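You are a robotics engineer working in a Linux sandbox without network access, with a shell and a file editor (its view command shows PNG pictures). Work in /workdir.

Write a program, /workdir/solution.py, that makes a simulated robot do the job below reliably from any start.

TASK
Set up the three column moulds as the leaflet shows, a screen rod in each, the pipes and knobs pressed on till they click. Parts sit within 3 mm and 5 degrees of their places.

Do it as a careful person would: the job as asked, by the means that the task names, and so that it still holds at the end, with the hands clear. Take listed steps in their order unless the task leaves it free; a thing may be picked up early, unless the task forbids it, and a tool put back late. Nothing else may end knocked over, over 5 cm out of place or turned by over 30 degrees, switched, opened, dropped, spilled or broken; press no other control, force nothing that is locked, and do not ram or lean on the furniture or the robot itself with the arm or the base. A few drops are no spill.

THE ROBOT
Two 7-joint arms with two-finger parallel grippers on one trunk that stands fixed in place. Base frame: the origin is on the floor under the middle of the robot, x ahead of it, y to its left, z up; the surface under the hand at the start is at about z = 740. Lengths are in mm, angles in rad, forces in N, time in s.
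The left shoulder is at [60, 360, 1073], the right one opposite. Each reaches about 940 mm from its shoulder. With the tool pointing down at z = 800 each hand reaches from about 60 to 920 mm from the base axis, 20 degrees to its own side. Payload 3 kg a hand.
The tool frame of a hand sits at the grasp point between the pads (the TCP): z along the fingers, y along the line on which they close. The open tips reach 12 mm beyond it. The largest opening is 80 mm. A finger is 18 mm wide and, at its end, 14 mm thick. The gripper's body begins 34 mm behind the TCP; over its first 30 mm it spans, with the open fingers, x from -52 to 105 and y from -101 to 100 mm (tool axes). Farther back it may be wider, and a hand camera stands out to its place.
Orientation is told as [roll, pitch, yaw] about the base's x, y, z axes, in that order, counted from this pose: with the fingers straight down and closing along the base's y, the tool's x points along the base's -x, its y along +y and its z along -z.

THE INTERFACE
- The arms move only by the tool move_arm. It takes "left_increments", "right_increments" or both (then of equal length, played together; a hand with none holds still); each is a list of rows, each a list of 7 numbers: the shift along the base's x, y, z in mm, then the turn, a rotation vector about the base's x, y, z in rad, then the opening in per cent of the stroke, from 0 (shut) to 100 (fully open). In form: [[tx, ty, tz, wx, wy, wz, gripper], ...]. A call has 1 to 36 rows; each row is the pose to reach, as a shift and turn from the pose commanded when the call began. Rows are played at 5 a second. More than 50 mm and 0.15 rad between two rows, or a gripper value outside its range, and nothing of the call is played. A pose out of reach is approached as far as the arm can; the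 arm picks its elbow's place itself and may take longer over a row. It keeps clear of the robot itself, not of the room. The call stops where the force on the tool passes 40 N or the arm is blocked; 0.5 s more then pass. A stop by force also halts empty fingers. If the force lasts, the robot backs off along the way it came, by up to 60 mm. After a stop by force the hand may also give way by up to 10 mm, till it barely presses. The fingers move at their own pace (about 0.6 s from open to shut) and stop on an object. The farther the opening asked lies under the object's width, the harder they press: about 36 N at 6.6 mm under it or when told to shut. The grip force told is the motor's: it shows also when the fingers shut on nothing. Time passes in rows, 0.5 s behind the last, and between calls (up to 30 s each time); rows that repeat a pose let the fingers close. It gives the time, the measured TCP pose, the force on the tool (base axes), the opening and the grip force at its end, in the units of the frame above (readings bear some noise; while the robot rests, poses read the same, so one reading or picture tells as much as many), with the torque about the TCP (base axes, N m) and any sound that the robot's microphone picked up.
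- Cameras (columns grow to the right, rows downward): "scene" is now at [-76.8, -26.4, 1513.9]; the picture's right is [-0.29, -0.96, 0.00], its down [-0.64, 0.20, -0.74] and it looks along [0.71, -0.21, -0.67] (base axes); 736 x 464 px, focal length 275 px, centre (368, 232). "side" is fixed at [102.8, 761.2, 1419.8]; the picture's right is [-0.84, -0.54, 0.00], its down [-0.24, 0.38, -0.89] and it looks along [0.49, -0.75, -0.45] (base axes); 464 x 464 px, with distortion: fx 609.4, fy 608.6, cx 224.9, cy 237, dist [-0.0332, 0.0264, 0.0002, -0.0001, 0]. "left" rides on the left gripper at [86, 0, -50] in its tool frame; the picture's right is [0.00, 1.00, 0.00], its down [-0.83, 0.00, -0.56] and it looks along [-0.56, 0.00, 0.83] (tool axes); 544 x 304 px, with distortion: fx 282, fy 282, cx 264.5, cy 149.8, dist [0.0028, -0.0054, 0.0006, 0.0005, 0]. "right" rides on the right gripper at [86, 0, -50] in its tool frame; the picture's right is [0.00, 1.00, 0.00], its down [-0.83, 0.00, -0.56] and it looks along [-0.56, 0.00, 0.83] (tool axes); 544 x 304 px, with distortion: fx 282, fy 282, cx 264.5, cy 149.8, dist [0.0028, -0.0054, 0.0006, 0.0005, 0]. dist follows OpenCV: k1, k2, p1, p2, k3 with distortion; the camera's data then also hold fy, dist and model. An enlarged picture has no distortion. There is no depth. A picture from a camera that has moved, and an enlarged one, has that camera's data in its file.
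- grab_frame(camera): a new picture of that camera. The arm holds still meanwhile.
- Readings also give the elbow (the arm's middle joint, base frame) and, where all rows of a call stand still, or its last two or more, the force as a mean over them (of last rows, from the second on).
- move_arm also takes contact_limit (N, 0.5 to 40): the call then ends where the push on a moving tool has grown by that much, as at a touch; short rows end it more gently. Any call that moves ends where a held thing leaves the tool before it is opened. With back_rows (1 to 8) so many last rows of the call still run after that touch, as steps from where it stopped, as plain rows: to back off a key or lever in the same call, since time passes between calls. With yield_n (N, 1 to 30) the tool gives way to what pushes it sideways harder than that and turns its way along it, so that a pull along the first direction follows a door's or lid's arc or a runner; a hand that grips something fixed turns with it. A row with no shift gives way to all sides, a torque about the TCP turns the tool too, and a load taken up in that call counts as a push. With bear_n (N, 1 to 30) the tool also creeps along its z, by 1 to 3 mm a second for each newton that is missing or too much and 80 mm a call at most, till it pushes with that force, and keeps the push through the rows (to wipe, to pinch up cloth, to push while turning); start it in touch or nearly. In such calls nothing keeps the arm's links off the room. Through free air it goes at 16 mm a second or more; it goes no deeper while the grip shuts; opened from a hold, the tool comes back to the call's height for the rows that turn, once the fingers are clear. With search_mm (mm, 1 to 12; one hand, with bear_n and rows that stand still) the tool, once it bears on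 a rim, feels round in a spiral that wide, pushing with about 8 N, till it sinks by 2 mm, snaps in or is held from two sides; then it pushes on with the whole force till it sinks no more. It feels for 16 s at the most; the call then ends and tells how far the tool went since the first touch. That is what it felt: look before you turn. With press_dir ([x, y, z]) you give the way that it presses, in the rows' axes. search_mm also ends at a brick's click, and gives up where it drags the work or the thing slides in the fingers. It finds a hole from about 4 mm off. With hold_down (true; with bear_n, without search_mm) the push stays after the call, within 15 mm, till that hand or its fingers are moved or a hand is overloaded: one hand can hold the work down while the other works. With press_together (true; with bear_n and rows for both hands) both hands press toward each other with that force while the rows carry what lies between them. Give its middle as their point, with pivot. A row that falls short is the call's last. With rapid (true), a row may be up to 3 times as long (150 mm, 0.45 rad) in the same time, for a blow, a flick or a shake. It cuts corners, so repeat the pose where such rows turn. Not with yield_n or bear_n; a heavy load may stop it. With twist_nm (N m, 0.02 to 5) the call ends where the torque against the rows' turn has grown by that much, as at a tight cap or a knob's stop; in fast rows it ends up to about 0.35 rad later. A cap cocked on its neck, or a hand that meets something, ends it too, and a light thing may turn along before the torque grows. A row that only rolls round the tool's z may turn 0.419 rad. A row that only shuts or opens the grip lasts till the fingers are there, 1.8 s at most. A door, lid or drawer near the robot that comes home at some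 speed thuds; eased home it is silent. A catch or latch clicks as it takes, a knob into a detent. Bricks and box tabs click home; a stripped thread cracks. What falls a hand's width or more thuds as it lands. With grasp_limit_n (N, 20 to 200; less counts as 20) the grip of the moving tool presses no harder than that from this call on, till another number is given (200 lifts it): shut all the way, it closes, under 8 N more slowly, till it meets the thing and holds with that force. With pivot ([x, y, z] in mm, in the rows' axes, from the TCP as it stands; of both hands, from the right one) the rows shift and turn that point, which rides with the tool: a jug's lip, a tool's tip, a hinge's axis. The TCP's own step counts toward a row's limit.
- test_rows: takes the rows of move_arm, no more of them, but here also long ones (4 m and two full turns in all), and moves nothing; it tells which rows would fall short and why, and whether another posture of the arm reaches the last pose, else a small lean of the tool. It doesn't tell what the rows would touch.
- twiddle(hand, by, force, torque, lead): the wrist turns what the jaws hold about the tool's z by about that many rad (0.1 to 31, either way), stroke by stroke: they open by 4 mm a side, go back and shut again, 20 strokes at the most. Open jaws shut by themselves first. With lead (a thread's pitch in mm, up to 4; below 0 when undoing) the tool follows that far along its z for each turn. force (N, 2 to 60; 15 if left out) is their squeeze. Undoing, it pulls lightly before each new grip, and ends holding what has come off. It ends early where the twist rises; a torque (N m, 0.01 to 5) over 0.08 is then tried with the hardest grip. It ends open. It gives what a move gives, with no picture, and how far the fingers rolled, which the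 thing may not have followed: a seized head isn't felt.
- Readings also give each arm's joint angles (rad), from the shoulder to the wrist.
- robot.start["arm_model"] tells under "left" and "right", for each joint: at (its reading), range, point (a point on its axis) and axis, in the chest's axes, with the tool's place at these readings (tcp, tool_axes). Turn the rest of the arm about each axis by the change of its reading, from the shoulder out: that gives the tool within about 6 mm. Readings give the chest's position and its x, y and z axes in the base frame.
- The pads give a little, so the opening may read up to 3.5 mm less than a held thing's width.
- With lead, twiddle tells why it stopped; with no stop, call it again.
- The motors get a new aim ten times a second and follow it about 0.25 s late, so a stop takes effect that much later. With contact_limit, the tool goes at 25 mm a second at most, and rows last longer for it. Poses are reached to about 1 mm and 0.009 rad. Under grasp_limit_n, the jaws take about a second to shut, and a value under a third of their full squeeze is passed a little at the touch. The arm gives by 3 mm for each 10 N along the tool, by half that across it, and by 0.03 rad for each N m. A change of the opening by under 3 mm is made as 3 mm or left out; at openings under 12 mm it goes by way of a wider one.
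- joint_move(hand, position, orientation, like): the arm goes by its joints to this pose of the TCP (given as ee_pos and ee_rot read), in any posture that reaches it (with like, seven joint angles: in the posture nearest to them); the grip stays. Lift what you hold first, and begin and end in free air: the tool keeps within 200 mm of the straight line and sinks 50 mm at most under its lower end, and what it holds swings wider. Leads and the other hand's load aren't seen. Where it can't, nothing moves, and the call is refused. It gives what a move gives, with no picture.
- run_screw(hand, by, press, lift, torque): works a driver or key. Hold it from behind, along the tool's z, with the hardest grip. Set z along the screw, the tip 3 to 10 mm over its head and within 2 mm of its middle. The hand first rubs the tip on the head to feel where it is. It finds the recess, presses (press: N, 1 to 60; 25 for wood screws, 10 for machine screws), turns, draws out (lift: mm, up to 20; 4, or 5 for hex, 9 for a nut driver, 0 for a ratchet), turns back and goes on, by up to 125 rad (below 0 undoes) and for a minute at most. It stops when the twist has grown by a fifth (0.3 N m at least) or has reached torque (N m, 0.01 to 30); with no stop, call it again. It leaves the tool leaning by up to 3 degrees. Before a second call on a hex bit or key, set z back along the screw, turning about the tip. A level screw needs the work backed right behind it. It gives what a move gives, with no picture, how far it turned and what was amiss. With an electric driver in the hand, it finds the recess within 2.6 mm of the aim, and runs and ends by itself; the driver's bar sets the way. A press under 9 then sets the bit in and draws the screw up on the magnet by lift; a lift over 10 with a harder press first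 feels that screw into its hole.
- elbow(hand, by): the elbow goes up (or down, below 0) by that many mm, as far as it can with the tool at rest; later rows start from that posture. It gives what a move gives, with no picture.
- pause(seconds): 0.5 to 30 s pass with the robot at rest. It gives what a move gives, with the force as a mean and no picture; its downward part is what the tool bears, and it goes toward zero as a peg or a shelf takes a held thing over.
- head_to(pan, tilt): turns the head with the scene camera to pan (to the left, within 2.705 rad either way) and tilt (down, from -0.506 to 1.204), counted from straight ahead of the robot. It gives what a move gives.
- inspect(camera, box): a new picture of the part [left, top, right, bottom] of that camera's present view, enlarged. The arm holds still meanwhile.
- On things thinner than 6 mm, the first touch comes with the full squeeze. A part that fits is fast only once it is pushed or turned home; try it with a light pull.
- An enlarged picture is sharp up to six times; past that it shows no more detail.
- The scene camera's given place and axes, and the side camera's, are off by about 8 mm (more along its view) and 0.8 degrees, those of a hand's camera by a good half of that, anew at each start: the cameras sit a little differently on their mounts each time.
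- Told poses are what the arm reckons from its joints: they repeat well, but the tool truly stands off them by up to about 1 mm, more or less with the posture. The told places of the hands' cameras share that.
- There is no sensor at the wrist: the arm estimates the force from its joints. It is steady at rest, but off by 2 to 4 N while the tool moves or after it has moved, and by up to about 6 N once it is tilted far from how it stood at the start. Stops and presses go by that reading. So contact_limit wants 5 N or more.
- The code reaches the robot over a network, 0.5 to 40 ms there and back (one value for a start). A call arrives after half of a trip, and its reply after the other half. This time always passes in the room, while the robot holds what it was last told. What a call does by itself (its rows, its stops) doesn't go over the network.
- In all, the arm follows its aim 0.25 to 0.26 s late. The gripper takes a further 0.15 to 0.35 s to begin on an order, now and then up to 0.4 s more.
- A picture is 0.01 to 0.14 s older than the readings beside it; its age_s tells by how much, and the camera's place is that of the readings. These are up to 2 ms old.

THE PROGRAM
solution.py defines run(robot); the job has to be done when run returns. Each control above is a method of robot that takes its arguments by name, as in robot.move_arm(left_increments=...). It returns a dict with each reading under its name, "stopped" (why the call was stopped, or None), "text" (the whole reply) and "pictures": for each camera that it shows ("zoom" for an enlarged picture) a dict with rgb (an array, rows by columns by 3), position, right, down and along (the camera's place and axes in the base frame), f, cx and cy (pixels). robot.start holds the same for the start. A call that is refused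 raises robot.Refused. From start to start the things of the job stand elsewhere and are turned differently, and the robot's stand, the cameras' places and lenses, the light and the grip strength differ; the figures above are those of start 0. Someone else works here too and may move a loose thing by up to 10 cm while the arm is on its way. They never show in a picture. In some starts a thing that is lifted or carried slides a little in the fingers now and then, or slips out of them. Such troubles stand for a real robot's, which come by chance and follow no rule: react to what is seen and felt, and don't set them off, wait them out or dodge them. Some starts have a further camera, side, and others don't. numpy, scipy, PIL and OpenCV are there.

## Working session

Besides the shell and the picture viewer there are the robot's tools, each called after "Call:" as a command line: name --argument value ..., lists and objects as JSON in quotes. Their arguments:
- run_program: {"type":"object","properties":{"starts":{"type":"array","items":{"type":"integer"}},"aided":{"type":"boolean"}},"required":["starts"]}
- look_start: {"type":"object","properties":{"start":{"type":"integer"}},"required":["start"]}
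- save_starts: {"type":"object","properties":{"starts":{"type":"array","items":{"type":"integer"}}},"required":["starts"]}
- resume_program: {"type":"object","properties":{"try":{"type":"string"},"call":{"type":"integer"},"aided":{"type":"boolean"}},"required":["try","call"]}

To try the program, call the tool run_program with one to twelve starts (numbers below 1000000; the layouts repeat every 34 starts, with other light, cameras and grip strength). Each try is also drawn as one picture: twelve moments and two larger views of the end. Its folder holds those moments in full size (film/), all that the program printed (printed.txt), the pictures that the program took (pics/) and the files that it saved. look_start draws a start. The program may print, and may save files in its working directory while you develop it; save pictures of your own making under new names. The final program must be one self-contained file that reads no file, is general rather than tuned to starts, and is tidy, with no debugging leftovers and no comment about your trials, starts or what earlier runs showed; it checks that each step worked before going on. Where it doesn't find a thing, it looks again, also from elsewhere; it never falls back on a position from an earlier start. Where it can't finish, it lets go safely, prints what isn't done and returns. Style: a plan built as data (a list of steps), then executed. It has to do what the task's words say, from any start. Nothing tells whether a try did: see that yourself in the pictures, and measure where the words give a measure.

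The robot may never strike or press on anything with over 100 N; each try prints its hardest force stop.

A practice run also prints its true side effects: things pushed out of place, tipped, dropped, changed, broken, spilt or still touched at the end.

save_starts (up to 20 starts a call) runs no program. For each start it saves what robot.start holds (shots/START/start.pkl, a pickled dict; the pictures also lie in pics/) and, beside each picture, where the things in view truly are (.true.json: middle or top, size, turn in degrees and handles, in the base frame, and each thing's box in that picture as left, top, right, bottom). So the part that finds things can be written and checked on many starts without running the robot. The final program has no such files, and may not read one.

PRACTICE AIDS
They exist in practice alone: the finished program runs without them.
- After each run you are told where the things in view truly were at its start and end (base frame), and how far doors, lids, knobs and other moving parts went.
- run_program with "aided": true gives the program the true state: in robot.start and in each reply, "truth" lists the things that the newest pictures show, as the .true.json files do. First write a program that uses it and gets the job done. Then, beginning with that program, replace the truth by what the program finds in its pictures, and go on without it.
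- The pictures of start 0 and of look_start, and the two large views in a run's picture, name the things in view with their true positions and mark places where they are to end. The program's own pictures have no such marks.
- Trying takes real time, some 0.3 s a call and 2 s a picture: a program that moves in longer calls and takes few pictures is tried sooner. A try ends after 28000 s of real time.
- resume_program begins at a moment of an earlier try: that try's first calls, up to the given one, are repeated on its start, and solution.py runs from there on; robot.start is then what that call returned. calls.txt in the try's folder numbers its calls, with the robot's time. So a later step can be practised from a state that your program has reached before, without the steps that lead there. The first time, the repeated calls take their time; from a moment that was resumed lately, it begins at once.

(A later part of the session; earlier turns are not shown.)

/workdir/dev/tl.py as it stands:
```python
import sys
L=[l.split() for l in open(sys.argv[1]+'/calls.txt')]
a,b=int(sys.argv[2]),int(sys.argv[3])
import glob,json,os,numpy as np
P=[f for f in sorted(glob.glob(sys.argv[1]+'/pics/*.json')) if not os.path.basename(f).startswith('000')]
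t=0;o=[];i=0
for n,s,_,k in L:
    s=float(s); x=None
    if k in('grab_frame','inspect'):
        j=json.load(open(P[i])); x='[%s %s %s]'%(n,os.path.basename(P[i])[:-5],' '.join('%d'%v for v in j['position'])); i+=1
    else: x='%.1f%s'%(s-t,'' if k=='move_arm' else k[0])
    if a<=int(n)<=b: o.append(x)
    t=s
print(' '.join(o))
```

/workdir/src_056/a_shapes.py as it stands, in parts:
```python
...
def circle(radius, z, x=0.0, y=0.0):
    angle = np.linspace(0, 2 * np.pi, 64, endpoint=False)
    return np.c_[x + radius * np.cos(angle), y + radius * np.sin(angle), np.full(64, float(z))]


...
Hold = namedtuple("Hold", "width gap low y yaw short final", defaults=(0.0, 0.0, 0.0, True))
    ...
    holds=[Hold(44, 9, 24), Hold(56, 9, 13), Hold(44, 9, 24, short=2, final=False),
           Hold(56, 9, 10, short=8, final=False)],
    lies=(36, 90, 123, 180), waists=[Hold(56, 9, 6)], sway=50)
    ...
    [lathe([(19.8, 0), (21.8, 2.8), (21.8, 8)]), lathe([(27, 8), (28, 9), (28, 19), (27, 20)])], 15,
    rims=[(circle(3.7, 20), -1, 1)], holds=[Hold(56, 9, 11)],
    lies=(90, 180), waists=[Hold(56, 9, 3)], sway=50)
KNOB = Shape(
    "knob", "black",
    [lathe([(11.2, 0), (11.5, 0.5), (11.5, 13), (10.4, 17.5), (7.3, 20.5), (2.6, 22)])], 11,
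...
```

```bash
cd /workdir; cat src/d_arm.py; cat dev/off.py build.py; ls runs | tail -8; python dev/tl.py runs/*_start346 290 340 2>&1 | tail -70
```

```text
# ---------------------------------------------------------------- the arms

class Trouble(Exception):
    """A step went wrong; the bench is looked at again and the step is tried anew."""


class Stuck(Exception):
    """The job cannot go on."""


CAMERA_PLACE = (86.1, 0.0, -50.3)
WIDEST, HARDEST_PRESS = 80.0, 33.0
ROW_SHIFT, ROW_TURN, SLOW = 45.0, 0.13, 18.0
# The hand's body, a block on its side and its camera, as boxes in the tool frame.
BODY = [((-25, 25), (-104, 104), (-64, -34)), ((-35, 35), (-104, 104), (-100, -64)),
        ((-56, -25), (-20, 20), (-85, -47)), ((25, 113), (-20, 20), (-88, -46))]
HAND = np.vstack([cuboid(*box) for box in BODY + finger_boxes(WIDEST)])
UPPER_ARM, FOREARM, FOREARM_KINK = 326.6, 392.8, 0.21
STRETCH = UPPER_ARM + FOREARM
FLANGE, WRIST_OFFSET, LINK_RADIUS, YAW_MIDDLE, YAW_PLAY = 207, 88, 56, 0.76, 2.68
ELBOW_UP = [-0.25, -0.3, 0.0, 2.4, 0.0, 1.1, -0.25]
ROOMY, FAR = 18.0, 30.0
# Hands and loads cross the bench this high above it, over the tallest loose part.
CRUISE = 158.0


def box_gap(points, boxes):
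    """The least distance from points to boxes, told up to FAR."""
    low, high = np.moveaxis(np.array(boxes, float), -1, 0)
    points = points[((points > low.min(0) - FAR) & (points < high.max(0) + FAR)).all(1)][:, None]
    outside = np.maximum(np.maximum(low - points, points - high), 0)
    return np.sqrt((outside ** 2).sum(-1).min(initial=FAR ** 2))


def line_gap(points, start, end):
    way, points = end - start, points - start
    along = np.clip(points @ way / (way @ way), 0, 1)
    return np.sqrt(((points - along[:, None] * way) ** 2).sum(1).min(initial=1e6))


def lift_off_bench(tool, opening):
    """How far a tool has to be raised for the fingers and the hand to stay off the bench."""
    lifts = [0.0]
    for boxes, margin in ((finger_boxes(opening), 2.5), (BODY, 5.5)):
        lowest = (np.array(boxes) * tool[2, :3, None]).min(2).sum(1).min()
        lifts.append(BENCH + margin - tool[2, 3] - lowest)
    return max(lifts)


def unit(vector):
    return vector / norm(vector)


class Arm:
    """One arm with its hand and camera, and the part that it holds."""

    def __init__(self, robot, side):
        self.robot, self.side, self.reply = robot, side, robot.start
        self.sign = 1 if side == "left" else -1
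        self.shoulder = np.add(robot.start["chest position"], (60, 360 * self.sign, 0))
        self.camera, self.wide = Camera(), robot.start["pictures"][side]
        # The bias makes the hand's readings agree with the told place of its camera.
        self.bias = np.zeros(3)
        self.bias = self.wide["position"] - apply(self.pose(), CAMERA_PLACE)
        self.aim, self.opening = self.pose(), WIDEST
        self.load = self.held = self.hold = None
        self.snapped, self.cramped, self.wall = False, False, YS[0]

    def reading(self, name):
        return np.array(self.reply[f"{self.side}_{name}"], float)

    def pose(self):
        roll, pitch, yaw = self.reading("ee_rot")
        place = shift(*self.reading("ee_pos") + self.bias)
        return place @ spin(z=yaw) @ spin(y=pitch) @ spin(x=roll) @ DOWN

    def is_at(self, goal):
        error = inv(goal) @ self.pose()
        return norm(place_of(error)) < 5 and norm(turn_of(error)) < 0.04

    def grips(self, hold):
        return hold.width - 5 < self.reading("gripper_width") < hold.width + 3

    def load_above(self, pose):
        return (self.pose() @ self.held)[2, 3] - pose[2, 3]

    # -- where the arm can be

    def wrist(self, tool):
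        along = tool[:3, 2]
        flange = tool[:3, 3] - FLANGE * along
        out = flange - self.shoulder
        return flange - WRIST_OFFSET * unit(out - along * (out @ along))

    def yaw(self, tool):
        """The hand's heading, and how far that is from the middle of the last joint's range."""
        x, y, _ = tool[:3, 3] - self.shoulder
        middle = np.arctan2(y, x) - self.sign * YAW_MIDDLE
        off = wrap(heading_of(tool) - middle)
        return middle + off, abs(off)

    def slack(self, tool):
        """How much farther than this pose the arm could stretch; below zero if out of reach."""
        return STRETCH - norm(self.wrist(tool) - self.shoulder)

    def bend(self, tool):
        """How far the hand is bent down from the forearm's line; at zero the wrist may flip."""
        way = self.wrist(tool) - self.shoulder
        span = min(norm(way), STRETCH - 1)
        corner = np.arccos((span ** 2 + FOREARM ** 2 - UPPER_ARM ** 2) / (2 * span * FOREARM))
        slope = np.arcsin(unit(way)[2]) - corner - FOREARM_KINK
        return slope - np.arctan2(tool[2, 2], tool[:2, 2] @ unit(way[:2]))

    def links(self, tool):
        """The ends of the hand's neck, of the wrist's axle and of the forearm's last stretch."""
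        wrist = self.wrist(tool)
        back = unit(self.shoulder - wrist)
        across = 75 * unit(np.cross(back, tool[:3, 2]))
        return np.array([apply(tool, [(0, 0, -150), (0, 0, -FLANGE)]),
                         (wrist - across, wrist + across), (wrist, wrist + 150 * back)])

    def wall_gap(self, tool):
        """How far the hand, its load and the wrist are from the wall at the bench's right end."""
        points = np.vstack([HAND, apply(self.held, self.load.shape.corners)]) if self.load else HAND
        return min(apply(tool, points)[:, 1].min(),
                   self.links(tool)[..., 1].min() - LINK_RADIUS) - self.wall

    def clearance(self, tool, opening, cloud):
        """The least distance from hand, wrist and forearm to a cloud; zero if on the bench."""
        links = self.links(tool)
        if lift_off_bench(tool, opening) > 0.5 or self.wrist(tool)[2] < BENCH + 65:
            return 0.0
        high_up = cloud[cloud[:, 2] > links[..., 2].min() - LINK_RADIUS - FAR]
        return min(box_gap(apply(inv(tool), cloud), BODY + finger_boxes(opening)),
                   *(line_gap(high_up, *link) - LINK_RADIUS for link in links), self.wall_gap(tool))

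    def sweep(self, start, end, bow=0.0, pace=ROW_SHIFT):
        """Poses from one to another, turning the way that the last joint allows."""
        ends = []
        for pose in (start, end):
            yaw = self.yaw(pose)[0]
            ends.append(np.r_[place_of(pose), yaw, turn_of(spin(z=-yaw) @ pose @ DOWN)])
        way = ends[1] - ends[0]
        rows = max((norm(way[:3]) + np.pi * bow) / pace, norm(way[3:]) / ROW_TURN)
        poses = []
        for share in np.linspace(0, 1, int(rows) + 2):
            now = ends[0] + share * way
            now[:2] += bow * np.sin(np.pi * share) * unit(self.shoulder[:2] - now[:2])
            poses.append(shift(*now[:3]) @ spin(z=now[3]) @ spin(*now[4:]) @ DOWN)
        return poses

    def lowest(self, tool):
        """The height of the lowest point of the fingers and of what they hold."""
        points = np.vstack([cuboid(*box) for box in finger_boxes(self.opening)])
        if self.load:
            points = np.vstack([points, apply(self.held, self.load.shape.cloud)])
        return apply(tool, points)[:, 2].min()

    def cruising(self, tool):
        """A pose raised, if need be, to where the hand may cross the bench."""
        return self.within_reach(shift(z=max(BENCH + CRUISE - self.lowest(tool), 0)) @ tool)

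    def leeway(self):
        """How far the load could slide down and still be held."""
        return self.load.shape.height - self.hold.low

    def passes(self, tool, opening, cloud):
        if self.slack(tool) < 0:
            return False
        if self.load:
            own = self.load.shape.cloud
            box = np.c_[own.min(0) - (0, 0, self.leeway()), own.max(0)]
            if box_gap(apply(inv(tool @ self.held), cloud), [box]) < 10:
                return False
        return self.clearance(tool, opening, cloud) > ROOMY

    def within_reach(self, tool, slack=1.5):
        """A pose drawn off the wall, and toward the shoulder till the arm has some slack."""
        for _ in range(3):
            tool = shift(y=max(ROOMY + 2 - self.wall_gap(tool), 0)) @ tool
            inward = unit((self.shoulder - self.wrist(tool)) * (1, 1, 0))
            tool = shift(*inward * max(slack - self.slack(tool), 0)) @ tool
        return tool

    def route(self, goal, opening, cloud):
        """The lowest way up, across and down to a goal that keeps clear of a cloud."""
        ends = [self.cruising(pose) for pose in (self.aim, goal)]
        slack = min(12, *map(self.slack, ends))
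        for rise, bow in sorted(product(range(0, 330, 25), (0, 80, 160)), key=sum):
            level = min(pose[2, 3] for pose in ends) + rise
            tops = [shift(z=max(level - pose[2, 3], 0)) @ pose for pose in ends]
            across = [self.within_reach(pose, slack) for pose in self.sweep(*tops, bow)]
            if all(self.passes(pose, opening, cloud) for pose in across):
                marks = [self.aim, ends[0], *across, ends[1], goal]
                paces = [SLOW] + [ROW_SHIFT + 4] * (len(marks) - 3) + [SLOW]
                return [pose for start, end, pace in zip(marks, marks[1:], paces)
                        if not np.allclose(start, end, atol=0.002)
                        for pose in self.sweep(start, end, pace=pace)[1:]] or [goal]
        return None

    def reaches(self, stops):
        """Asks the robot whether its joints allow the way to each of some poses in turn."""
        marks = [self.aim] + [pose for stop in stops
                              for pose in (self.cruising(stop), stop, self.cruising(stop))]
        poses = [pose for start, end in zip(marks, marks[1:])
                 for pose in self.sweep(start, end, pace=100)[:0:-4][::-1]]
        rows = {f"{self.side}_increments": [self.row(pose) for pose in poses[:36]]}
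        try:
            return "fall short" not in self.robot.test_rows(**rows)["text"]
        except self.robot.Refused:
            return False

    # -- moving

    def row(self, pose):
        return np.r_[place_of(pose) - place_of(self.aim), turn_of(pose @ inv(self.aim)),
                     100 * self.opening / WIDEST].tolist()

    def play(self, poses, **options):
        """Moves through poses; tells whether a touch or the end of a joint cut the move short."""
        while poses:
            rows = list(takewhile(lambda row: norm(row[3:6]) < 2.6, map(self.row, poses[:36])))
            try:
                self.reply = self.robot.move_arm(**{f"{self.side}_increments": rows}, **options)
            except self.robot.Refused as refusal:
                raise Trouble(f"a move was refused ({refusal})") from refusal
            self.snapped |= any(line.startswith("heard") and "snap" in line
                                for line in self.reply["text"].splitlines())
            goal, poses = poses[len(rows) - 1], poses[len(rows):]
            stopped, short = self.reply["stopped"], "out of reach" in self.reply["text"]
            self.aim = self.pose() if stopped or short else goal
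            if stopped or short and not self.is_at(goal):
                self.cramped |= short
                return True
        return False

    def check_load(self):
        if self.load and not self.grips(self.hold):
            name, self.load = self.load.shape.name, None
            raise Trouble(f"the {name} left the fingers")

    def follow(self, poses, **options):
        stopped = self.play(poses + poses[-1:], **options)
        self.check_load()
        if stopped:
            raise Trouble(f"the {self.side} arm was stopped on its way")

    def go(self, goal, **options):
        self.follow(self.sweep(self.aim, goal, pace=SLOW)[1:], **options)

    def move(self, x=0.0, y=0.0, z=0.0, **options):
        self.go(shift(x, y, z) @ self.aim, **options)

    def nudge(self, goal, **options):
        """Moves by what the readings tell to be missing to a goal."""
        now = self.pose()
        turned = spin(*turn_of(goal @ inv(now))) @ shift(*-place_of(self.aim)) @ self.aim
        self.go(shift(*place_of(self.aim) + place_of(goal) - place_of(now)) @ turned, **options)

    def travel(self, goal, bench, opening=None):
        cloud = bench.cloud() if bench else np.zeros((0, 3))
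        self.opening = self.opening if opening is None else opening
        if distance(self.aim, self.pose()) > 3 or abs(self.aim[2, 3] - self.pose()[2, 3]) > 3:
            self.aim = self.pose()
        poses = self.route(goal, max(self.opening, self.reading("gripper_width")), cloud)
        if poses is None:
            raise Trouble(f"no clear way for the {self.side} arm")
        self.follow(poses)
        if norm(place_of(self.pose()) - place_of(goal)) > 2:
            self.nudge(goal)
        if not self.is_at(goal):
            raise Trouble(f"the {self.side} arm fell short of its goal")

    def lower(self, depth, up=UP):
        """Goes straight down till it is there or touches something; tells if it got there."""
        goal, rest, left = shift(*-depth * up) @ self.aim, self.reading("force"), depth
        for tries in range(5):
            steps = np.linspace(left, 0, int(abs(left) / 5) + 2)[1:]
            stopped = self.play([shift(*step * up) @ goal for step in steps], contact_limit=7)
            self.check_load()
            if not stopped:
                return True
            before, left = left, (place_of(self.aim) - place_of(goal)) @ up
            self.aim = shift(*left * up) @ goal
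            if norm(self.reading("force") - rest) > 4 or tries and left > before - 1.5:
                break
        return False

    def press(self):
        """Pushes straight down, a little harder each time, till something snaps; then eases off."""
        rest = self.aim
        for depth in np.arange(4, 45, 4):
            if self.snapped or self.reading("force")[2] > HARDEST_PRESS:
                break
            if self.play([shift(z=-depth + 2) @ rest, shift(z=-depth) @ rest]):
                break
        self.go(shift(z=self.pose()[2, 3] - self.aim[2, 3] - 1) @ self.aim)

    def twist(self):
        """How far the upper arm has rolled; the more, the sooner the shoulder meets its stops."""
        return abs(self.reading("joint angles")[2])

    def untwist(self, place):
        """Rises into free air and goes to a place by its joints, elbow on top and hand down."""
        for _ in range(8):
            if self.pose()[2, 3] < place[2] - ROW_SHIFT:
                self.play([shift(z=ROW_SHIFT) @ self.aim])
        if self.lowest(self.pose()) < BENCH + CRUISE:
            raise Trouble(f"the {self.side} arm could not be raised")
        with suppress(self.robot.Refused):
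            if self.twist() > 1.0:
                self.reply = self.robot.elbow(hand=self.side, by=200.0)
            self.reply = self.robot.joint_move(
                hand=self.side, position=(place - self.bias).tolist(), orientation=[0.0, 0.0, 0.0],
                like=ELBOW_UP)
        self.aim, self.cramped = self.pose(), False
        self.check_load()

    def set_opening(self, opening):
        self.opening = min(opening, WIDEST)
        if self.play([self.aim] * 3):
            self.play([self.aim] * 3)

    # -- looking

    def look(self, points=None):
        """Takes a picture, enlarged round some points if they are given."""
        tool, width = self.pose(), self.reading("gripper_width")
        if points is None:
            picture = self.robot.grab_frame(camera=self.side)["pictures"][self.side]
            return View(self.camera, picture, tool, width)
        mount = shift(*CAMERA_PLACE) @ spin(y=-0.596) @ spin(z=np.pi / 2) @ self.camera.error
        local = apply(inv(tool @ mount), points)
        pixels = self.wide["f"] * local[:, :2] / np.maximum(local[:, 2:], 2.0)
        pixels += self.wide["cx"], self.wide["cy"]
        size = np.array(self.wide["rgb"].shape[1::-1])
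        half = size / 2 * np.clip((np.ptp(np.clip(pixels, 0, size), axis=0) + 24) / size,
                                  1 / 6, 1).max()
        middle = (np.clip(pixels.min(0), 0, size) + np.clip(pixels.max(0), 0, size)) / 2
        middle = np.clip(middle, half, size - half)
        box = [int(round(edge)) for edge in (*middle - half, *middle + half)]
        picture = self.robot.inspect(camera=self.side, box=box)["pictures"]["zoom"]
        return View(self.camera, picture, tool, width)

import sys,pickle,time,glob,io; sys.path.insert(0,'dev')
from mont import mont
for _f in sorted(glob.glob('src/[a-y]_*.py')): exec(compile(open(_f).read(),_f,'exec'))
np.set_printoptions(precision=2,suppress=True,linewidth=160)
SH={s.name:s for s in [*KIT,BASE]}; _Job=Job
class Up(pickle.Unpickler):
    def persistent_load(s,n): return None if n=='robot' else globals()[n[6:]] if n.startswith('class ') else SH[n]
def load(f):
    j=Up(open(f,'rb')).load()
    if hasattr(j,'bench'): j.bench.__dict__.setdefault('blocked',[])
    return j
def view(f):
    rgb,d,things,ld,held,truth=load(f); v=View.__new__(View); v.__dict__.update(d); v.rgb=np.float32(rgb)
    v.things,v.load,v.held,v.truth=things,ld,held,truth; return v
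def draw(v,things,others=None,window=0.6,k=1):
    im=cv2.resize(np.uint8(v.rgb),None,fx=k,fy=k,interpolation=cv2.INTER_CUBIC)
    for t in things:
        e,_=v.edges(t,window,v.cover([o for o in (things if others is None else others) if o is not t]))
        if e is None: continue
        for u,w,g in zip(v.project(e.points),e.weights,e.gaps):
            cv2.circle(im,tuple(np.int32(((u+.5)*k-.5)*16)),10,(0,255,255) if w>.3 and abs(g)<window else (255,0,0),-1,cv2.LINE_AA,4)
    return cv2.rotate(im,cv2.ROTATE_180)
def six(p): return '%s %s'%(place_of(p),(turn_of(p)*1000).round())
import json
from PIL import Image
MOUNT=shift(*CAMERA_PLACE)@spin(y=-0.596)@spin(z=np.pi/2)
def told(f):
    p=json.load(open(f)); ax=np.column_stack([p[n] for n in ('right','down','along')])
    return p,shift(*p['position'])@spin(*turn_of(ax))@inv(MOUNT)
def pic(f,camera,opening=80):
    p,tool=told(f); p['rgb']=np.array(Image.open(f[:-5]+'.png').convert('RGB'))
    return View(camera,p,tool,opening)
"""build.py final | dev [steps=N] [state=FILE] [verbose=1] [keep=1] [extra=FILE]"""
import sys,glob,base64,zlib,re
o=dict(a.split('=') for a in sys.argv[2:])
s=''.join(open(f).read().strip('\n')+'\n\n\n' for f in sorted(glob.glob('src/[a-y]_*.py'))).rstrip('\n')+'\n'
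if sys.argv[1]=='dev':
    st=base64.b64encode(zlib.compress(open(o['state'],'rb').read())).decode() if 'state' in o else None
    c0=int(re.findall(r'state_(\d+)',o['state'])[0]) if st else 0
    s+='\nSTEPS=%s; VERBOSE=%s; KEEP=%s; CALL0=%d; STATE=%r\n'%(o.get('steps'),o.get('verbose',0),o.get('keep',0),c0,st)+open('dev/wrap.py').read()
    if 'extra' in o: s+=open(o['extra']).read()
open('solution.py','w').write(s); compile(s,'solution.py','exec'); print(len(s.split('\n')),'lines')
061_start320
062_start336
063_start336
064_start340
064_start343
064_start346
064_start349
065_start343
[290 325_right 592 -607 946] 2.2 [292 328_right 592 -607 832] 0.9 2.0 1.5 5.0 [297 333_zoom 752 -367 1008] 1.2 0.9 1.0 0.9 3.0 1.3 1.1 [305 341_zoom 750 -366 960] 4.1 [307 343_right 695 -71 1080] 2.0 [309 345_right 625 -280 1060] 3.3 [311 348_right 624 -256 1060] 2.5 [313 350_right 678 -607 1080] 2.1 [315 352_right 398 -648 1090] 2.1 [317 354_right 398 -368 1090] 2.3 [319 356_right 398 -68 1090] 5.1
```

```bash
cd /workdir; cat dev/ed.py; cp -r src src_058; python - <<'E'
s=open('src/a_shapes.py').read()
s=s.replace('''    rims=[(circle(3.7, 20), -1, 1)], holds=[Hold(56, 9, 11)],
    lies=(90, 180)''','''    rims=[(circle(3.7, 20), -1, 1)],
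    holds=[Hold(56, 9, 11), Hold(56, 9, 9, short=6, final=False),
           Hold(56, 9, 3, short=13, final=False)],
    lies=(90, 180)''')
s=s.replace('''           Hold(56, 9, 10, short=8, final=False)],''','''           Hold(56, 9, 10, short=8, final=False), Hold(56, 9, 5, short=13, final=False)],''')
open('src/a_shapes.py','w').write(s)
E
(time python dev/t49.py bung > /tmp/a.txt 2>&1) 2>/dev/null & (python dev/t49.py lid > /tmp/b.txt 2>&1); wait; cat /tmp/a.txt /tmp/b.txt; cat runs/064_start346/printed.txt; tail -30 runs/064_start346/calls.txt | cut -c1-200
```

```text
def sub(p,*pairs):
    s=open(p).read()
    for a,b in pairs:
        assert a in s,(p,a); s=s.replace(a,b)
    open(p,'w').write(s)
def cut(p,a,b,new):
    s=open(p).read(); i=s.index(a); j=s.index(b,i+1) if b else len(s)
    open(p,'w').write(s[:i]+new+s[j:])
bung 5 of 283 {0.0: 77, 2: 11, 13: 1} [(857, 78, 899), (867, 96, 904), (859, 64, 905), (865, 71, 909), (895, 26, 951)]
lid 3 of 378 {0.0: 170, 6: 8, 13: 9} [(907, -668, 953), (903, -723, 969), (918, -694, 971)]
Trying again, as a part is not where it was.
Trying again, as the lid left the fingers.
Trying again, as no lid was found within reach.
Giving up, as no lid was found within reach.
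Not done: the lid at -80 mm along the base.
Not done: the knob at +80 mm along the base.
Not done: the knob at +0 mm along the base.
Not done: the knob at -80 mm along the base.
291 485.8 s move_arm
292 485.9 s grab_frame
293 486.8 s move_arm
294 488.8 s move_arm
295 490.3 s move_arm
296 495.3 s move_arm
297 495.3 s inspect
298 496.5 s move_arm
299 497.4 s move_arm
300 498.4 s move_arm
301 499.3 s move_arm
302 502.3 s move_arm
303 503.6 s move_arm
304 504.7 s move_arm
305 504.8 s inspect
306 508.9 s move_arm
307 508.9 s grab_frame
308 510.9 s move_arm
309 511.0 s grab_frame
310 514.3 s move_arm
311 514.4 s grab_frame
312 516.9 s move_arm
313 517.0 s grab_frame
314 519.1 s move_arm
315 519.2 s grab_frame
316 521.3 s move_arm
317 521.4 s grab_frame
318 523.7 s move_arm
319 523.7 s grab_frame
320 528.8 s move_arm
```

```bash
cd /workdir; cat src/c_bench.py; cat dev/wrap.py
```

```text
# ---------------------------------------------------------------- the bench

RESTING, LEANING = (5, 5, 0, 0, 0, 0.08), (5, 5, 8, 0.2, 0.2, 0.1)
CLUTTER_HEIGHT = 72.0
SHEET_SLOPE = 1.8


class Bench:
    """Where the base and the parts are, and what else stands on the bench."""

    def __init__(self, base):
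        self.base, self.things = base, [base]
        self.front, self.back = np.full(len(YS), XS[0]), np.full(len(YS), XS[-1])
        self.clutter, self.blocked = np.zeros((0, 3)), []
        self.sightings = np.zeros((3, 2, len(XS), len(YS)), bool)

    def loose(self, shape=None):
        return [thing for thing in self.things
                if not thing.seated and shape in (None, thing.shape)]

    def missing(self, shape):
        return KIT[shape] - sum(thing.shape is shape for thing in self.things)

    def cloud(self, without=()):
        return np.vstack([self.clutter]
                         + [thing.cloud() for thing in self.things if thing not in without])

    def holds(self, points, margin=0.0):
        """Whether points lie over the open part of the bench."""
        column = np.clip(np.int32((points[..., 1] - YS[0]) / CELL), 0, len(YS) - 1)
        x = points[..., 0]
        return (x > self.front[column] + margin) & (x < self.back[column] - margin)

    def blocks(self, tool):
        """Whether a tool's pose is much like one that a hand has failed to get to."""
        return any(norm(place_of(off)) < 12 and norm(turn_of(off)) < 0.3
                   for off in (inv(pose) @ tool for pose in self.blocked))

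    def right_end(self):
        return YS[np.argmax(self.back > XS[0])] - 2 * CELL

    def find_edges(self, views):
        """Finds how far the bare bench reaches to the front and to the back."""
        parts = cKDTree(self.cloud()[:, :2])
        bare = parts.query(CELLS[..., :2], distance_upper_bound=8)[0] < 8
        for view in views:
            image, valid = view.from_above(self.sort_pixels(view)[0], BENCH)
            bare |= valid & (image > 0.5)
        labels, _ = ndimage.label(ndimage.binary_opening(bare, np.ones((3, 3))))
        bare = labels == np.bincount(labels[labels > 0]).argmax()
        back = ndimage.grey_closing(np.where(bare, XS[:, None], XS[0]).max(0), 45)
        self.back = ndimage.grey_opening(back, 25)
        front = np.where(bare, XS[:, None], XS[-1]).min(0)
        self.front = ndimage.grey_opening(front, 45)

    @staticmethod
    def sort_pixels(view):
        """Masks of bare bench, of brown card, which lies flat, and of what is too dark to tell."""
        rgb = cv2.GaussianBlur(view.rgb, (0, 0), 1.2)
        a, b, v = view.colours(rgb)
        bare = (a - b < 0.1 + 0.3 * np.clip(v, 0, 0.3)) & (a - b > -0.4) & (abs(a + b) < 0.2)
        return bare & (rgb[..., 0] < 238), (a - b > 0.5) & (v > 0), v < -1.0

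    def map_clutter(self, views):
        """Makes a cloud of all that is no part: boxes, card, and the sheets that lean behind."""
        seen, bare, card = self.sightings
        for view in views:
            *kinds, dark = self.sort_pixels(view)
            layers = np.dstack([(view.cover(self.things) == 0) & ~dark, *kinds])
            for k, height in enumerate((0, CLUTTER_HEIGHT)):
                image, valid = view.from_above(layers, BENCH + height)
                valid &= image[..., 0] > 0.9
                seen[k] |= valid
                bare[k] |= valid & (image[..., 1] > 0.5)
                card[k] |= valid & (image[..., 2] > 0.5)
        within, patch = self.holds(CELLS, 4), np.ones((9, 9))
        solid = seen & ~bare & ~card
        feet = ndimage.binary_opening(solid[0] & within, patch)
        boxes = ndimage.binary_opening(solid[1], patch) & within
        boxes &= ndimage.maximum_filter(feet, (23, 9), origin=(-9, 0))
        labels, count = ndimage.label(boxes)
        cells = [np.argwhere(labels == label + 1)[:, ::-1] for label in range(count)]
        boxes = blot(boxes.shape, [some[hull_of(some)] for some in cells if len(some) > 400], ())
        heights = np.clip((XS[:, None] - self.back) * SHEET_SLOPE, 0, 304)
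        heights[:, self.back <= XS[0]] = 304
        heights[:, seen[0].mean(0) < 0.1] = 0
        heights = np.maximum(heights, 2.0 * ndimage.binary_opening(card[0] & ~bare[0], patch))
        heights = np.maximum(heights, CLUTTER_HEIGHT * boxes)
        tops = ndimage.maximum_filter(heights, 3)[::4, ::4, None]
        lows = ndimage.minimum_filter(tops, 3)
        levels = np.arange(0, 300, 8.0)
        i, j, k = np.nonzero((tops > 0) & (levels <= tops) & (levels > lows - 8))
        outline = np.argwhere(boxes > ndimage.binary_erosion(boxes))[::2]
        sides = [(XS[row], YS[column], BENCH + level) for row, column in outline
                 for level in levels[levels <= CLUTTER_HEIGHT]]
        self.clutter = np.vstack([np.c_[XS[4 * i], YS[4 * j], BENCH + levels[k]], *sides])

    def locate(self, views, thing, instead=None, spread=RESTING):
        """Fits a thing on the bench to the views, and tells how well it matches."""
        others = [other for other in self.things if other is not instead]
        fit(views, [thing], others, spread, (6, 4, 2.5, 1.5, 1))
        return max((view.match(thing, others) for view in views), key=lambda match: match.merit)

    def confirm(self, views, things):
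        """Looks for things where they were, and forgets those that are plainly gone."""
        for thing in things:
            near = [view for view in views if view.match(thing, self.things).seen > 0.3]
            if not near:
                continue
            trial = Thing(thing.shape, thing.pose)
            match = self.locate(near, trial, thing)
            if match.share > 0.55:
                thing.pose = trial.pose
            elif match.seen > 0.55 and match.share < 0.4:
                self.things.remove(thing)

    def search(self, views, least):
        """Looks for the parts whose places are not known; shadows pass most easily for knobs."""
        for shape in filter(self.missing, KIT):
            trials, enough = [], 0.8 if shape is KNOB else least
            for view in views:
                for pose in candidates(view, shape, self.things, self.holds(CELLS, -10)):
                    trial = Thing(shape, pose)
                    trials.append((self.locate([view], trial), trial))
            for match, trial in sorted(trials, key=lambda pair: -pair[0].merit):
                if (self.missing(shape) and match.share > 0.72 and match.merit > enough
                        and self.has_room(trial)):
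                    self.locate(views, trial)
                    self.things.append(trial)

    def guesses(self, view, shape, level=BENCH):
        pixels = np.moveaxis(np.indices(view.size)[::-1], 0, -1)
        return guesses(view, shape, level, self.things, self.holds(view.ground(pixels, level)))

    def suspects(self, view, shape):
        """What may be a missing part, standing, fallen or leaning, the likeliest first."""
        poses = candidates(view, shape, self.things, self.holds(CELLS, -10))
        trials, found = [Thing(shape, pose) for pose in poses + self.guesses(view, shape)], []
        for spread, least in ((RESTING, 0.55), (LEANING, 0.7)):
            rated = [(self.locate([view], trial, spread=spread), trial) for trial in trials]
            for match, trial in sorted(rated, key=lambda pair: -pair[0].merit):
                if (match.share > least and match.merit > 0.3 and self.has_room(trial)
                        and all(norm(trial.middle() - other.middle()) > 20 + shape.height
                                for other in found)):
                    found.append(trial)
            if found or shape is KNOB:
                break
        return found

    def rate(self, views, thing):
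        """The share of a thing's outline that several views show where it is put."""
        matches = [view.match(thing, self.things, metal) for view in views
                   for metal in {False, bool(thing.shape.metal)}]
        return sum(match.merit for match in matches) / (sum(match.seen for match in matches) + 0.1)

    def identify(self, views, suspects, raised):
        """Tells from close views how a part lies, and adds it if it is there.

        The suspects are the poses that it is thought to have, on the bench or raised over a seat.
        """
        shape, middle = suspects[0].shape, suspects[0].middle()
        trials = [Thing(shape, pose) for view in views
                  for pose in self.guesses(view, shape, BENCH + PLATE * raised)]
        trials = suspects + [trial for trial in trials
                             if norm((trial.middle() - middle)[:2]) < 30 + shape.height]
        for spread in (RESTING, LEANING):
            for trial in trials:
                fit(views, [trial], self.things, spread, (9, 6, 4, 2.5, 1.5, 1, 0.7))
            trials = sorted(trials, key=lambda trial: 0.03 * trial.fallen()
                            - self.rate(views, trial))[:10]
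            share = self.rate(views, trials[0])
            if share > 0.8 and not raised:
                break
        enough = 0.7 if raised or shape is KNOB else 0.62
        if share > enough and (raised or self.has_room(trials[0])):
            self.things.append(trials[0])

    def has_room(self, thing):
        """Whether a thing could be where it seems to be, without sharing space with another."""
        solid = self.cloud()
        gaps = cKDTree(solid[solid[:, 2] > BENCH + 3]).query(thing.cloud())[0]
        over = self.clutter[self.clutter[:, 2] > BENCH + 3, :2] - thing.middle()[:2]
        return (gaps < 3).mean() < 0.06 and not (norm(over, axis=1) < 6).any()



# ================================================================ development wrapper
import pickle, time, base64, zlib, traceback
np.set_printoptions(precision=2, suppress=True, linewidth=200)
SH = {s.name: s for s in [*KIT, BASE]}
class D: calls = 0; t = 0; truth = None; n = 0; job = None; seen = {}; shots = []
def log(*a):
    with open('log.txt', 'a') as h: print('%4d %5.0f' % (D.calls, D.t), *a, file=h)
_print = print
def print(*a, **k):
    if 'file' not in k: log('PRINT', *a)
    _print(*a, **k)
class Spy:
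    def __init__(s, robot): s.r = robot; s.start = robot.start; s.Refused = robot.Refused
    def __getattr__(s, name):
        def call(**k):
            r = getattr(s.r, name)(**k); D.calls += 1; D.t = r.get('t', D.t)
            if r.get('truth'): D.truth = r['truth']
            x = [l for l in r['text'].split('\n') if l.startswith(('heard', 'stops'))]
            x = [l for l in x if l.startswith('heard')]
            if name == 'move_arm': x += ['SHORT ' + l for l in r['text'].split('\n') if 'out of reach' in l]
            if (r.get('stopped') and 'by as much' not in r['stopped']) or x: log('      !', (r.get('stopped') or '')[:400], x, *([r['text'][:1200]] if 'its limit' in (r.get('stopped') or '') else []))
            return r
        return call
def draw(v, things, others=None, window=0.6):
    im = np.uint8(v.rgb).copy(); k = 2
    im = cv2.resize(im, None, fx=k, fy=k, interpolation=cv2.INTER_CUBIC)
    for t in things:
        e, _ = v.edges(t, window, v.cover([o for o in (things if others is None else others) if o is not t]))
        if e is None: continue
        for u, w, g in zip(v.project(e.points), e.weights, e.gaps):
            cv2.circle(im, tuple(np.int32(((u + .5) * k - .5) * 16)), 12, (0, 255, 255) if w > .25 and abs(g) < window else (255, 0, 0), -1, cv2.LINE_AA, 4)
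    return cv2.rotate(im, cv2.ROTATE_180)
def save(im, tag): cv2.imwrite('v%04d_%s.jpg' % (D.calls, tag), im[..., ::-1], [cv2.IMWRITE_JPEG_QUALITY, 85])
def tdiff(t):
    c = [x for x in D.truth or [] if x['name'].split()[-1] == t.shape.name]
    if not c: return ''
    mid = apply(t.pose, (0, 0, t.shape.height / 2)); x = min(c, key=lambda x: norm(mid - x['centre']))
    return 'true%s tilt %s d=%s' % (x['centre'], x.get('tilt'), mid - x['centre'])
def patch(cls, name):
    def deco(f):
        old = getattr(cls, name)
        setattr(cls, name, lambda self, *a, **k: f(old, self, *a, **k))
    return deco
def six(p): return '%s %s' % (place_of(p), (turn_of(p) * 1000).round())
def foot(arm): return arm.pose() @ arm.held
class Pk(pickle.Pickler):
    def persistent_id(s, o):
        if isinstance(o, Shape): return o.name
        if isinstance(o, Spy): return 'robot'
        if o is _Job: return 'class _Job'
        if isinstance(o, type) and globals().get(o.__name__) is o and o.__module__ == _Job.__module__: return 'class ' + o.__name__
def dump(o, f):
    with open(f, 'wb') as h: Pk(h).dump(o)
@patch(Job, 'survey')
def _(old, s):
    t0 = time.process_time(); old(s); b = s.bench
    log('survey cpu %.0f' % (time.process_time() - t0), 'base', six(b.base.pose), 'cam', six(s.right.camera.error), 'missing', [k.name for k in KIT if b.missing(k)])
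    log(' '.join('%s%s' % (t.shape.name[0], place_of(t.pose)[:2].round(1)) for t in b.loose()))
@patch(Job, 'calibrate_left')
def _(old, s): old(s); log('left cam', six(s.left.camera.error))
@patch(Job, 'perform')
def _(old, s, step):
    if step in s.placed: return
    keep = [(a.reply, a.wide) for a in s.arms]
    for a in s.arms:
        a.reply = {k: v for k, v in a.reply.items() if k not in ('pictures', 'truth')}; a.wide = dict(a.wide, rgb=np.zeros(a.wide['rgb'].shape, np.uint8))
    dump(s, 'state_%04d.pkl' % D.calls)
    log('== STEP', PLAN.index(step), step.shape.name, step.y); old(s, step)
@patch(Job, 'fetch')
def _(old, s, leg):
    log('fetch', leg.arm.side, leg.thing.shape.name, place_of(leg.source)[:2], 'lean %.2f' % tilt_of(leg.grip @ DOWN), 'hold', leg.hold.width, leg.hold.short, 'final' if leg.final else place_of(leg.goal)[:2], 'cost %.0f' % leg.cost)
    old(s, leg); a = leg.arm
    log('   held', six(a.held @ leg.grip), 'w', a.reading('gripper_width'), 'grip', a.reading('gripper_force'), 'q', a.reading('joint angles'), 'bend %.2f' % a.bend(a.pose()))
@patch(Job, 'sight')
def _(old, s, leg, things):
    p = leg.thing.pose
    try: return old(s, leg, things)
    finally:
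        m = D.view.match(leg.thing, s.bench.things)
        log('   sight', place_of(leg.thing.pose)[:2] - place_of(p)[:2], '%.2f %.2f' % m, tdiff(leg.thing))
        if m.share < .7 or len(things) > 1: save(draw(D.view, s.bench.things, window=1), 'sight')
@patch(Arm, 'look')
def _(old, s, points=None):
    D.view = v = old(s, points)
    if VERBOSE: log('      look q', s.reading('joint angles'))
    if KEEP: dump((np.uint8(v.rgb), {k: x for k, x in v.__dict__.items() if k != 'rgb'}, D.job.bench and D.job.bench.things, s.load, s.held, D.truth), 'view_%04d.pkl' % D.calls)
    return v
@patch(Job, 'study_load')
def _(old, s, arm, view):
    h = arm.held
    try: part = old(s, arm, view)
    except Trouble: save(draw(view, [Thing(arm.load.shape, view.tool @ h)]), 'lost'); raise
    a, b = view.tool @ h, part.pose
    log('   inhand', place_of(b) - place_of(a), (turn_of(b @ inv(a)) * 1000).round(), '%.2f %.2f' % view.match(part, []), tdiff(part))
    D.part = part; return part
@patch(Job, 'take_aim')
def _(old, s, arm, step, seat):
    g = old(s, arm, step, seat); d = shift(*place_of(g) - place_of(seat))
    G = [Thing(t.shape, d @ t.pose) for t in s.guides(step)]; O = [D.part, *G] + [t for t in s.bench.things if t not in s.guides(step)]
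    log('   aim', place_of(d), ['%.2f %.2f' % D.view.match(t, O) for t in G]); D.goal = g
    save(draw(D.view, [D.part, *G], O), 'aim'); return g
def state(a):
    o = 'F %s' % a.reading('force')
    if a.load and getattr(D, 'goal', None) is not None and distance(foot(a), D.goal) < 20: o += ' foot %s tilt %.0f' % (place_of(foot(a)) - place_of(D.goal), 1000 * tilt_of(foot(a)))
    else: o += ' tcp %s' % place_of(a.pose())
    return o + ' w %.1f' % a.reading('gripper_width')
@patch(Job, 'thread')
def _(old, s, arm, *a):
    t0, f0 = arm.reading('ft_torque'), arm.reading('force'); r = old(s, arm, *a)
    log('   thread', r, 'dT', arm.reading('ft_torque') - t0, 'dF', arm.reading('force') - f0, state(arm)); return r
@patch(Job, 'line_up')
def _(old, s, arm, *a): old(s, arm, *a); log('   lined', state(arm))
@patch(Arm, 'lower')
def _(old, s, *a, **k): r = old(s, *a, **k); log('   lower', r, state(s)); return r
@patch(Arm, 'play')
def _(old, s, poses, **k):
    r = old(s, poses, **k)
    if getattr(D, 'pressing', 0): D.fs.append(round(float(s.reading('force')[2])))
    return r
@patch(Arm, 'press')
def _(old, s, *a, **k):
    D.pressing, D.fs = 1, []; r = old(s, *a, **k); D.pressing = 0; log('   press', D.fs, s.snapped, state(s)); return r
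@patch(Arm, 'grips')
def _(old, s, hold):
    r = old(s, hold)
    if not r: log('   NOGRIP', state(s), 'aim', place_of(s.aim), 'q', s.reading('joint angles'))
    return r
_fit = fit
def fit(views, things, *a, **k):
    _fit(views, things, *a, **k); D.fitted = things[0]
@patch(Job, 'check_seat')
def _(old, s, arm, part):
    seat = part.pose; D.fitted = part
    try: old(s, arm, part)
    finally:
        t = D.fitted; O = [o for o in s.bench.things if o is not part]
        log('   seat', place_of(t.pose) - place_of(seat), (turn_of(t.pose @ inv(seat)) * 1000).round(), '%.2f %.2f' % D.view.match(t, O), tdiff(t))
        save(draw(D.view, [t], O), 'seat')
@patch(Arm, 'untwist')
def _(old, s, place):
    q, p = s.reading('joint angles'), s.pose(); old(s, place)
    log('   UNTWIST', s.side, q, '>', s.reading('joint angles'), 'tool moved', place_of(s.pose()) - place_of(p))
@patch(Planner, 'shut_in')
def _(old, s, *a):
    r = old(s, *a)
    if r: log('   SHUT IN', [(t.shape.name, place_of(t.pose)[:2]) for t in r])
    return r
@patch(Job, 'find_missing')
def _(old, s):
    m = [k.name for k in KIT if s.bench.missing(k)]; n = len(s.placed)
    if m: log('   missing', m, 'focus', place_of(s.focus))
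    r = old(s)
    if m: log('   still missing', [k.name for k in KIT if s.bench.missing(k)], 'adopted', len(s.placed) - n)
    for x in D.truth or []:
        if m and x.get('tilt', 0) > 5: log('      tilted', x['name'], x['centre'], x['tilt'])
    return r
@patch(Bench, 'suspects')
def _(old, s, view, shape):
    t0 = time.process_time(); r = old(s, view, shape)
    log('   suspects', shape.name, ['%s %.0f (%.2f %.2f)' % (t.middle(), np.degrees(tilt_of(t.pose)), *view.match(t, s.things)) for t in r], 'cpu %.0f' % (time.process_time() - t0))
    save(draw(view, r + s.things, window=1.2), 'susp'); return r
@patch(Bench, 'identify')
def _(old, s, views, suspects, raised):
    t0 = time.process_time(); n = len(s.things); old(s, views, suspects, raised); ok = len(s.things) > n
    t = s.things[-1] if ok else max(suspects, key=lambda t: s.rate(views, t))
    log('   identify', t.shape.name, ok, t.middle(), 'tilt %.0f head %.0f' % (np.degrees(tilt_of(t.pose)), np.degrees(np.arctan2(t.pose[1, 2], t.pose[0, 2]))), 'rate %.2f' % s.rate(views, t), len(views), tdiff(t), 'cpu %.0f' % (time.process_time() - t0))
    save(np.hstack([draw(v, [t], s.things)[::2, ::2] for v in views]), 'ident')
@patch(Planner, 'righting')
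def _(old, s, part):
    t0 = time.process_time(); leg = old(s, part)
    log('   righting', part.shape.name, '%.0f' % np.degrees(tilt_of(part.pose)), leg and ('%s to tilt %.0f lift %.1f lean %.0f > %.0f' % (leg.thing.shape.name, np.degrees(tilt_of(leg.goal)), apply(leg.goal, leg.thing.shape.corners)[:, 2].min() - BENCH, np.degrees(tilt_of(leg.source @ leg.grip @ DOWN)), np.degrees(tilt_of(leg.goal @ leg.grip @ DOWN)))), 'cpu %.0f' % (time.process_time() - t0))
    return leg
@patch(Job, 'let_go')
def _(old, s, arm, *a):
    part = arm.load; log('   let go', state(arm), 'bend %.2f' % arm.bend(arm.pose()), 'q', arm.reading('joint angles')); old(s, arm, *a)
_run, _Job = run, Job
def run(robot):
    spy = Spy(robot); global Job
    class Up(pickle.Unpickler):
        def persistent_load(s, n): return spy if n == 'robot' else globals()[n[6:]] if n.startswith('class ') else SH[n]
    if STATE:
        import io
        job = Up(io.BytesIO(zlib.decompress(base64.b64decode(STATE)))).load(); D.calls = CALL0
        job.bench.__dict__.setdefault('blocked', []); job.__dict__.setdefault('clicked', set()); job.__dict__.setdefault('rechecked', set()); [a.__dict__.setdefault('cramped', False) for a in job.arms]
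    else: job = _Job(spy)
    D.job = job; Job = lambda r: job
    if STATE: _Job.survey = lambda s: None
    if STEPS is not None:
        f = _Job.perform; _Job.perform = lambda s, st: f(s, st) if PLAN.index(st) < STEPS else None
    t0 = time.time()
    try: _run(spy)
    except Exception: print(traceback.format_exc())
    print('END placed', len(job.placed), 'real %.0f s' % (time.time() - t0), 'cpu %.0f' % time.process_time())
```

```bash
cd /workdir; ls runs/064_start346/ ; ls runs/064_start346/pics | grep json | head -40 | tr '\n' ' '; python dev/tl.py runs/064_start346 0 40; python dev/tl.py runs/064_start346 230 330; ls runs/057_start312/ | grep state; grep -n "STEP\|fetch" runs/057_start312/log.txt | tail -16
```

```text
calls.txt
film
film.png
pics
printed.txt
solution.py
000_left.json 000_right.json 000_scene.json 000_side.json 005_right.json 007_zoom.json 010_zoom.json 012_zoom.json 015_zoom.json 017_right.json 020_right.json 022_right.json 024_right.json 027_right.json 029_right.json 032_right.json 035_right.json 041_zoom.json 050_zoom.json 054_right.json 057_right.json 063_zoom.json 072_zoom.json 077_left.json 079_left.json 082_left.json 084_left.json 090_zoom.json 100_right.json 102_right.json 108_zoom.json 117_zoom.json 120_right.json 122_right.json 128_zoom.json 143_zoom.json 145_right.json 147_right.json 153_zoom.json 168_zoom.json 2.3 1.6 1.7 [4 005_right 504 -319 1110] 2.4 [6 007_zoom 702 -327 1010] 4.2 [8 010_zoom 756 -435 1020] 3.0 [10 012_zoom 611 -327 948] 2.9 [12 015_zoom 756 -220 1020] 3.9 [14 017_right 662 -567 1089] 1.6 [16 020_right 493 -587 1110] 2.1 [18 022_right 492 -327 1110] 2.1 [20 024_right 492 -67 1110] 1.9 [22 027_right 542 112 1100] 2.1 [24 029_right 632 -98 1099] 14.3 [26 032_right 519 33 932] 5.0 [28 035_right 520 32 833] 1.0 1.9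 2.1 5.5 [33 041_zoom 757 -300 843] 1.1 1.0 1.0 0.9 1.1 1.6 2.3
[230 262_right 795 -572 960] 1.1 3.0 1.7 5.4 [235 267_zoom 739 -391 1093] 2.0 1.0 0.9 1.0 4.7 1.5 1.6 [243 276_zoom 738 -390 1005] 3.2 [245 278_right 724 -612 933] 2.2 [247 280_right 725 -612 819] 3.0 [249 282_right 662 -567 1090] 3.3 [251 284_zoom 787 -521 989] 2.2 [253 286_zoom 724 -616 990] 2.2 [255 288_zoom 725 -686 990] 4.1 [257 291_right 598 -678 933] 2.3 [259 293_right 599 -678 818] 1.0 1.9 2.1 5.0 [264 298_zoom 749 -288 996] 1.2 1.0 0.9 0.9 3.0 1.3 1.1 [272 306_zoom 748 -289 945] 4.1 [274 309_right 609 -715 986] 2.2 [276 311_right 608 -716 873] 1.0 1.9 2.0 1.5 2.6 [282 317_right 493 -588 1110] 3.4 [284 319_zoom 613 -516 990] 2.1 [286 321_zoom 516 -598 990] 2.1 [288 323_zoom 506 -689 990] 4.4 [290 325_right 592 -607 946] 2.2 [292 328_right 592 -607 832] 0.9 2.0 1.5 5.0 [297 333_zoom 752 -367 1008] 1.2 0.9 1.0 0.9 3.0 1.3 1.1 [305 341_zoom 750 -366 960] 4.1 [307 343_right 695 -71 1080] 2.0 [309 345_right 625 -280 1060] 3.3 [311 348_right 624 -256 1060] 2.5 [313 350_right 678 -607 1080] 2.1 [315 352_right 398 -648 1090] 2.1 [317 354_right 398 -368 1090] 2.3 [319 356_right 398 -68 1090] 5.1
state_0025.pkl
state_0042.pkl
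state_0090.pkl
state_0123.pkl
state_0146.pkl
state_0169.pkl
state_0192.pkl
state_0223.pkl
state_0238.pkl
state_0253.pkl
state_0268.pkl
state_0285.pkl
state_0302.pkl
state_0319.pkl
state_0341.pkl
state_0363.pkl
139: 238   410 == STEP 8 rod 0.0
140: 238   410 fetch right rod [ 739.52 -537.45] lean 0.00 hold 6 0.0 final cost 20
150: 253   436 == STEP 9 rod -80.0
151: 253   436 fetch right rod [ 816.35 -489.53] lean 0.00 hold 6 0.0 final cost 24
161: 268   463 == STEP 10 lid 80.0
162: 268   463 fetch right lid [ 813.71 -651.89] lean 0.32 hold 56 0.0 final cost 33
173: 285   488 == STEP 11 lid 0.0
174: 285   488 fetch right lid [ 658.37 -673.88] lean 0.17 hold 56 0.0 final cost 36
185: 302   514 == STEP 12 lid -80.0
186: 302   514 fetch right lid [ 634.03 -588.36] lean 0.32 hold 56 0.0 final cost 35
197: 319   539 == STEP 13 knob 80.0
198: 319   539 fetch right knob [ 600.68 -347.7 ] lean 0.00 hold 23 0.0 final cost 7
211: 341   568 == STEP 14 knob 0.0
212: 341   568 fetch right knob [ 643.2  -233.23] lean 0.00 hold 23 0.0 final cost 8
225: 363   594 == STEP 15 knob -80.0
226: 363   594 fetch right knob [ 631.06 -294.74] lean 0.00 hold 23 0.0 final cost 6
```

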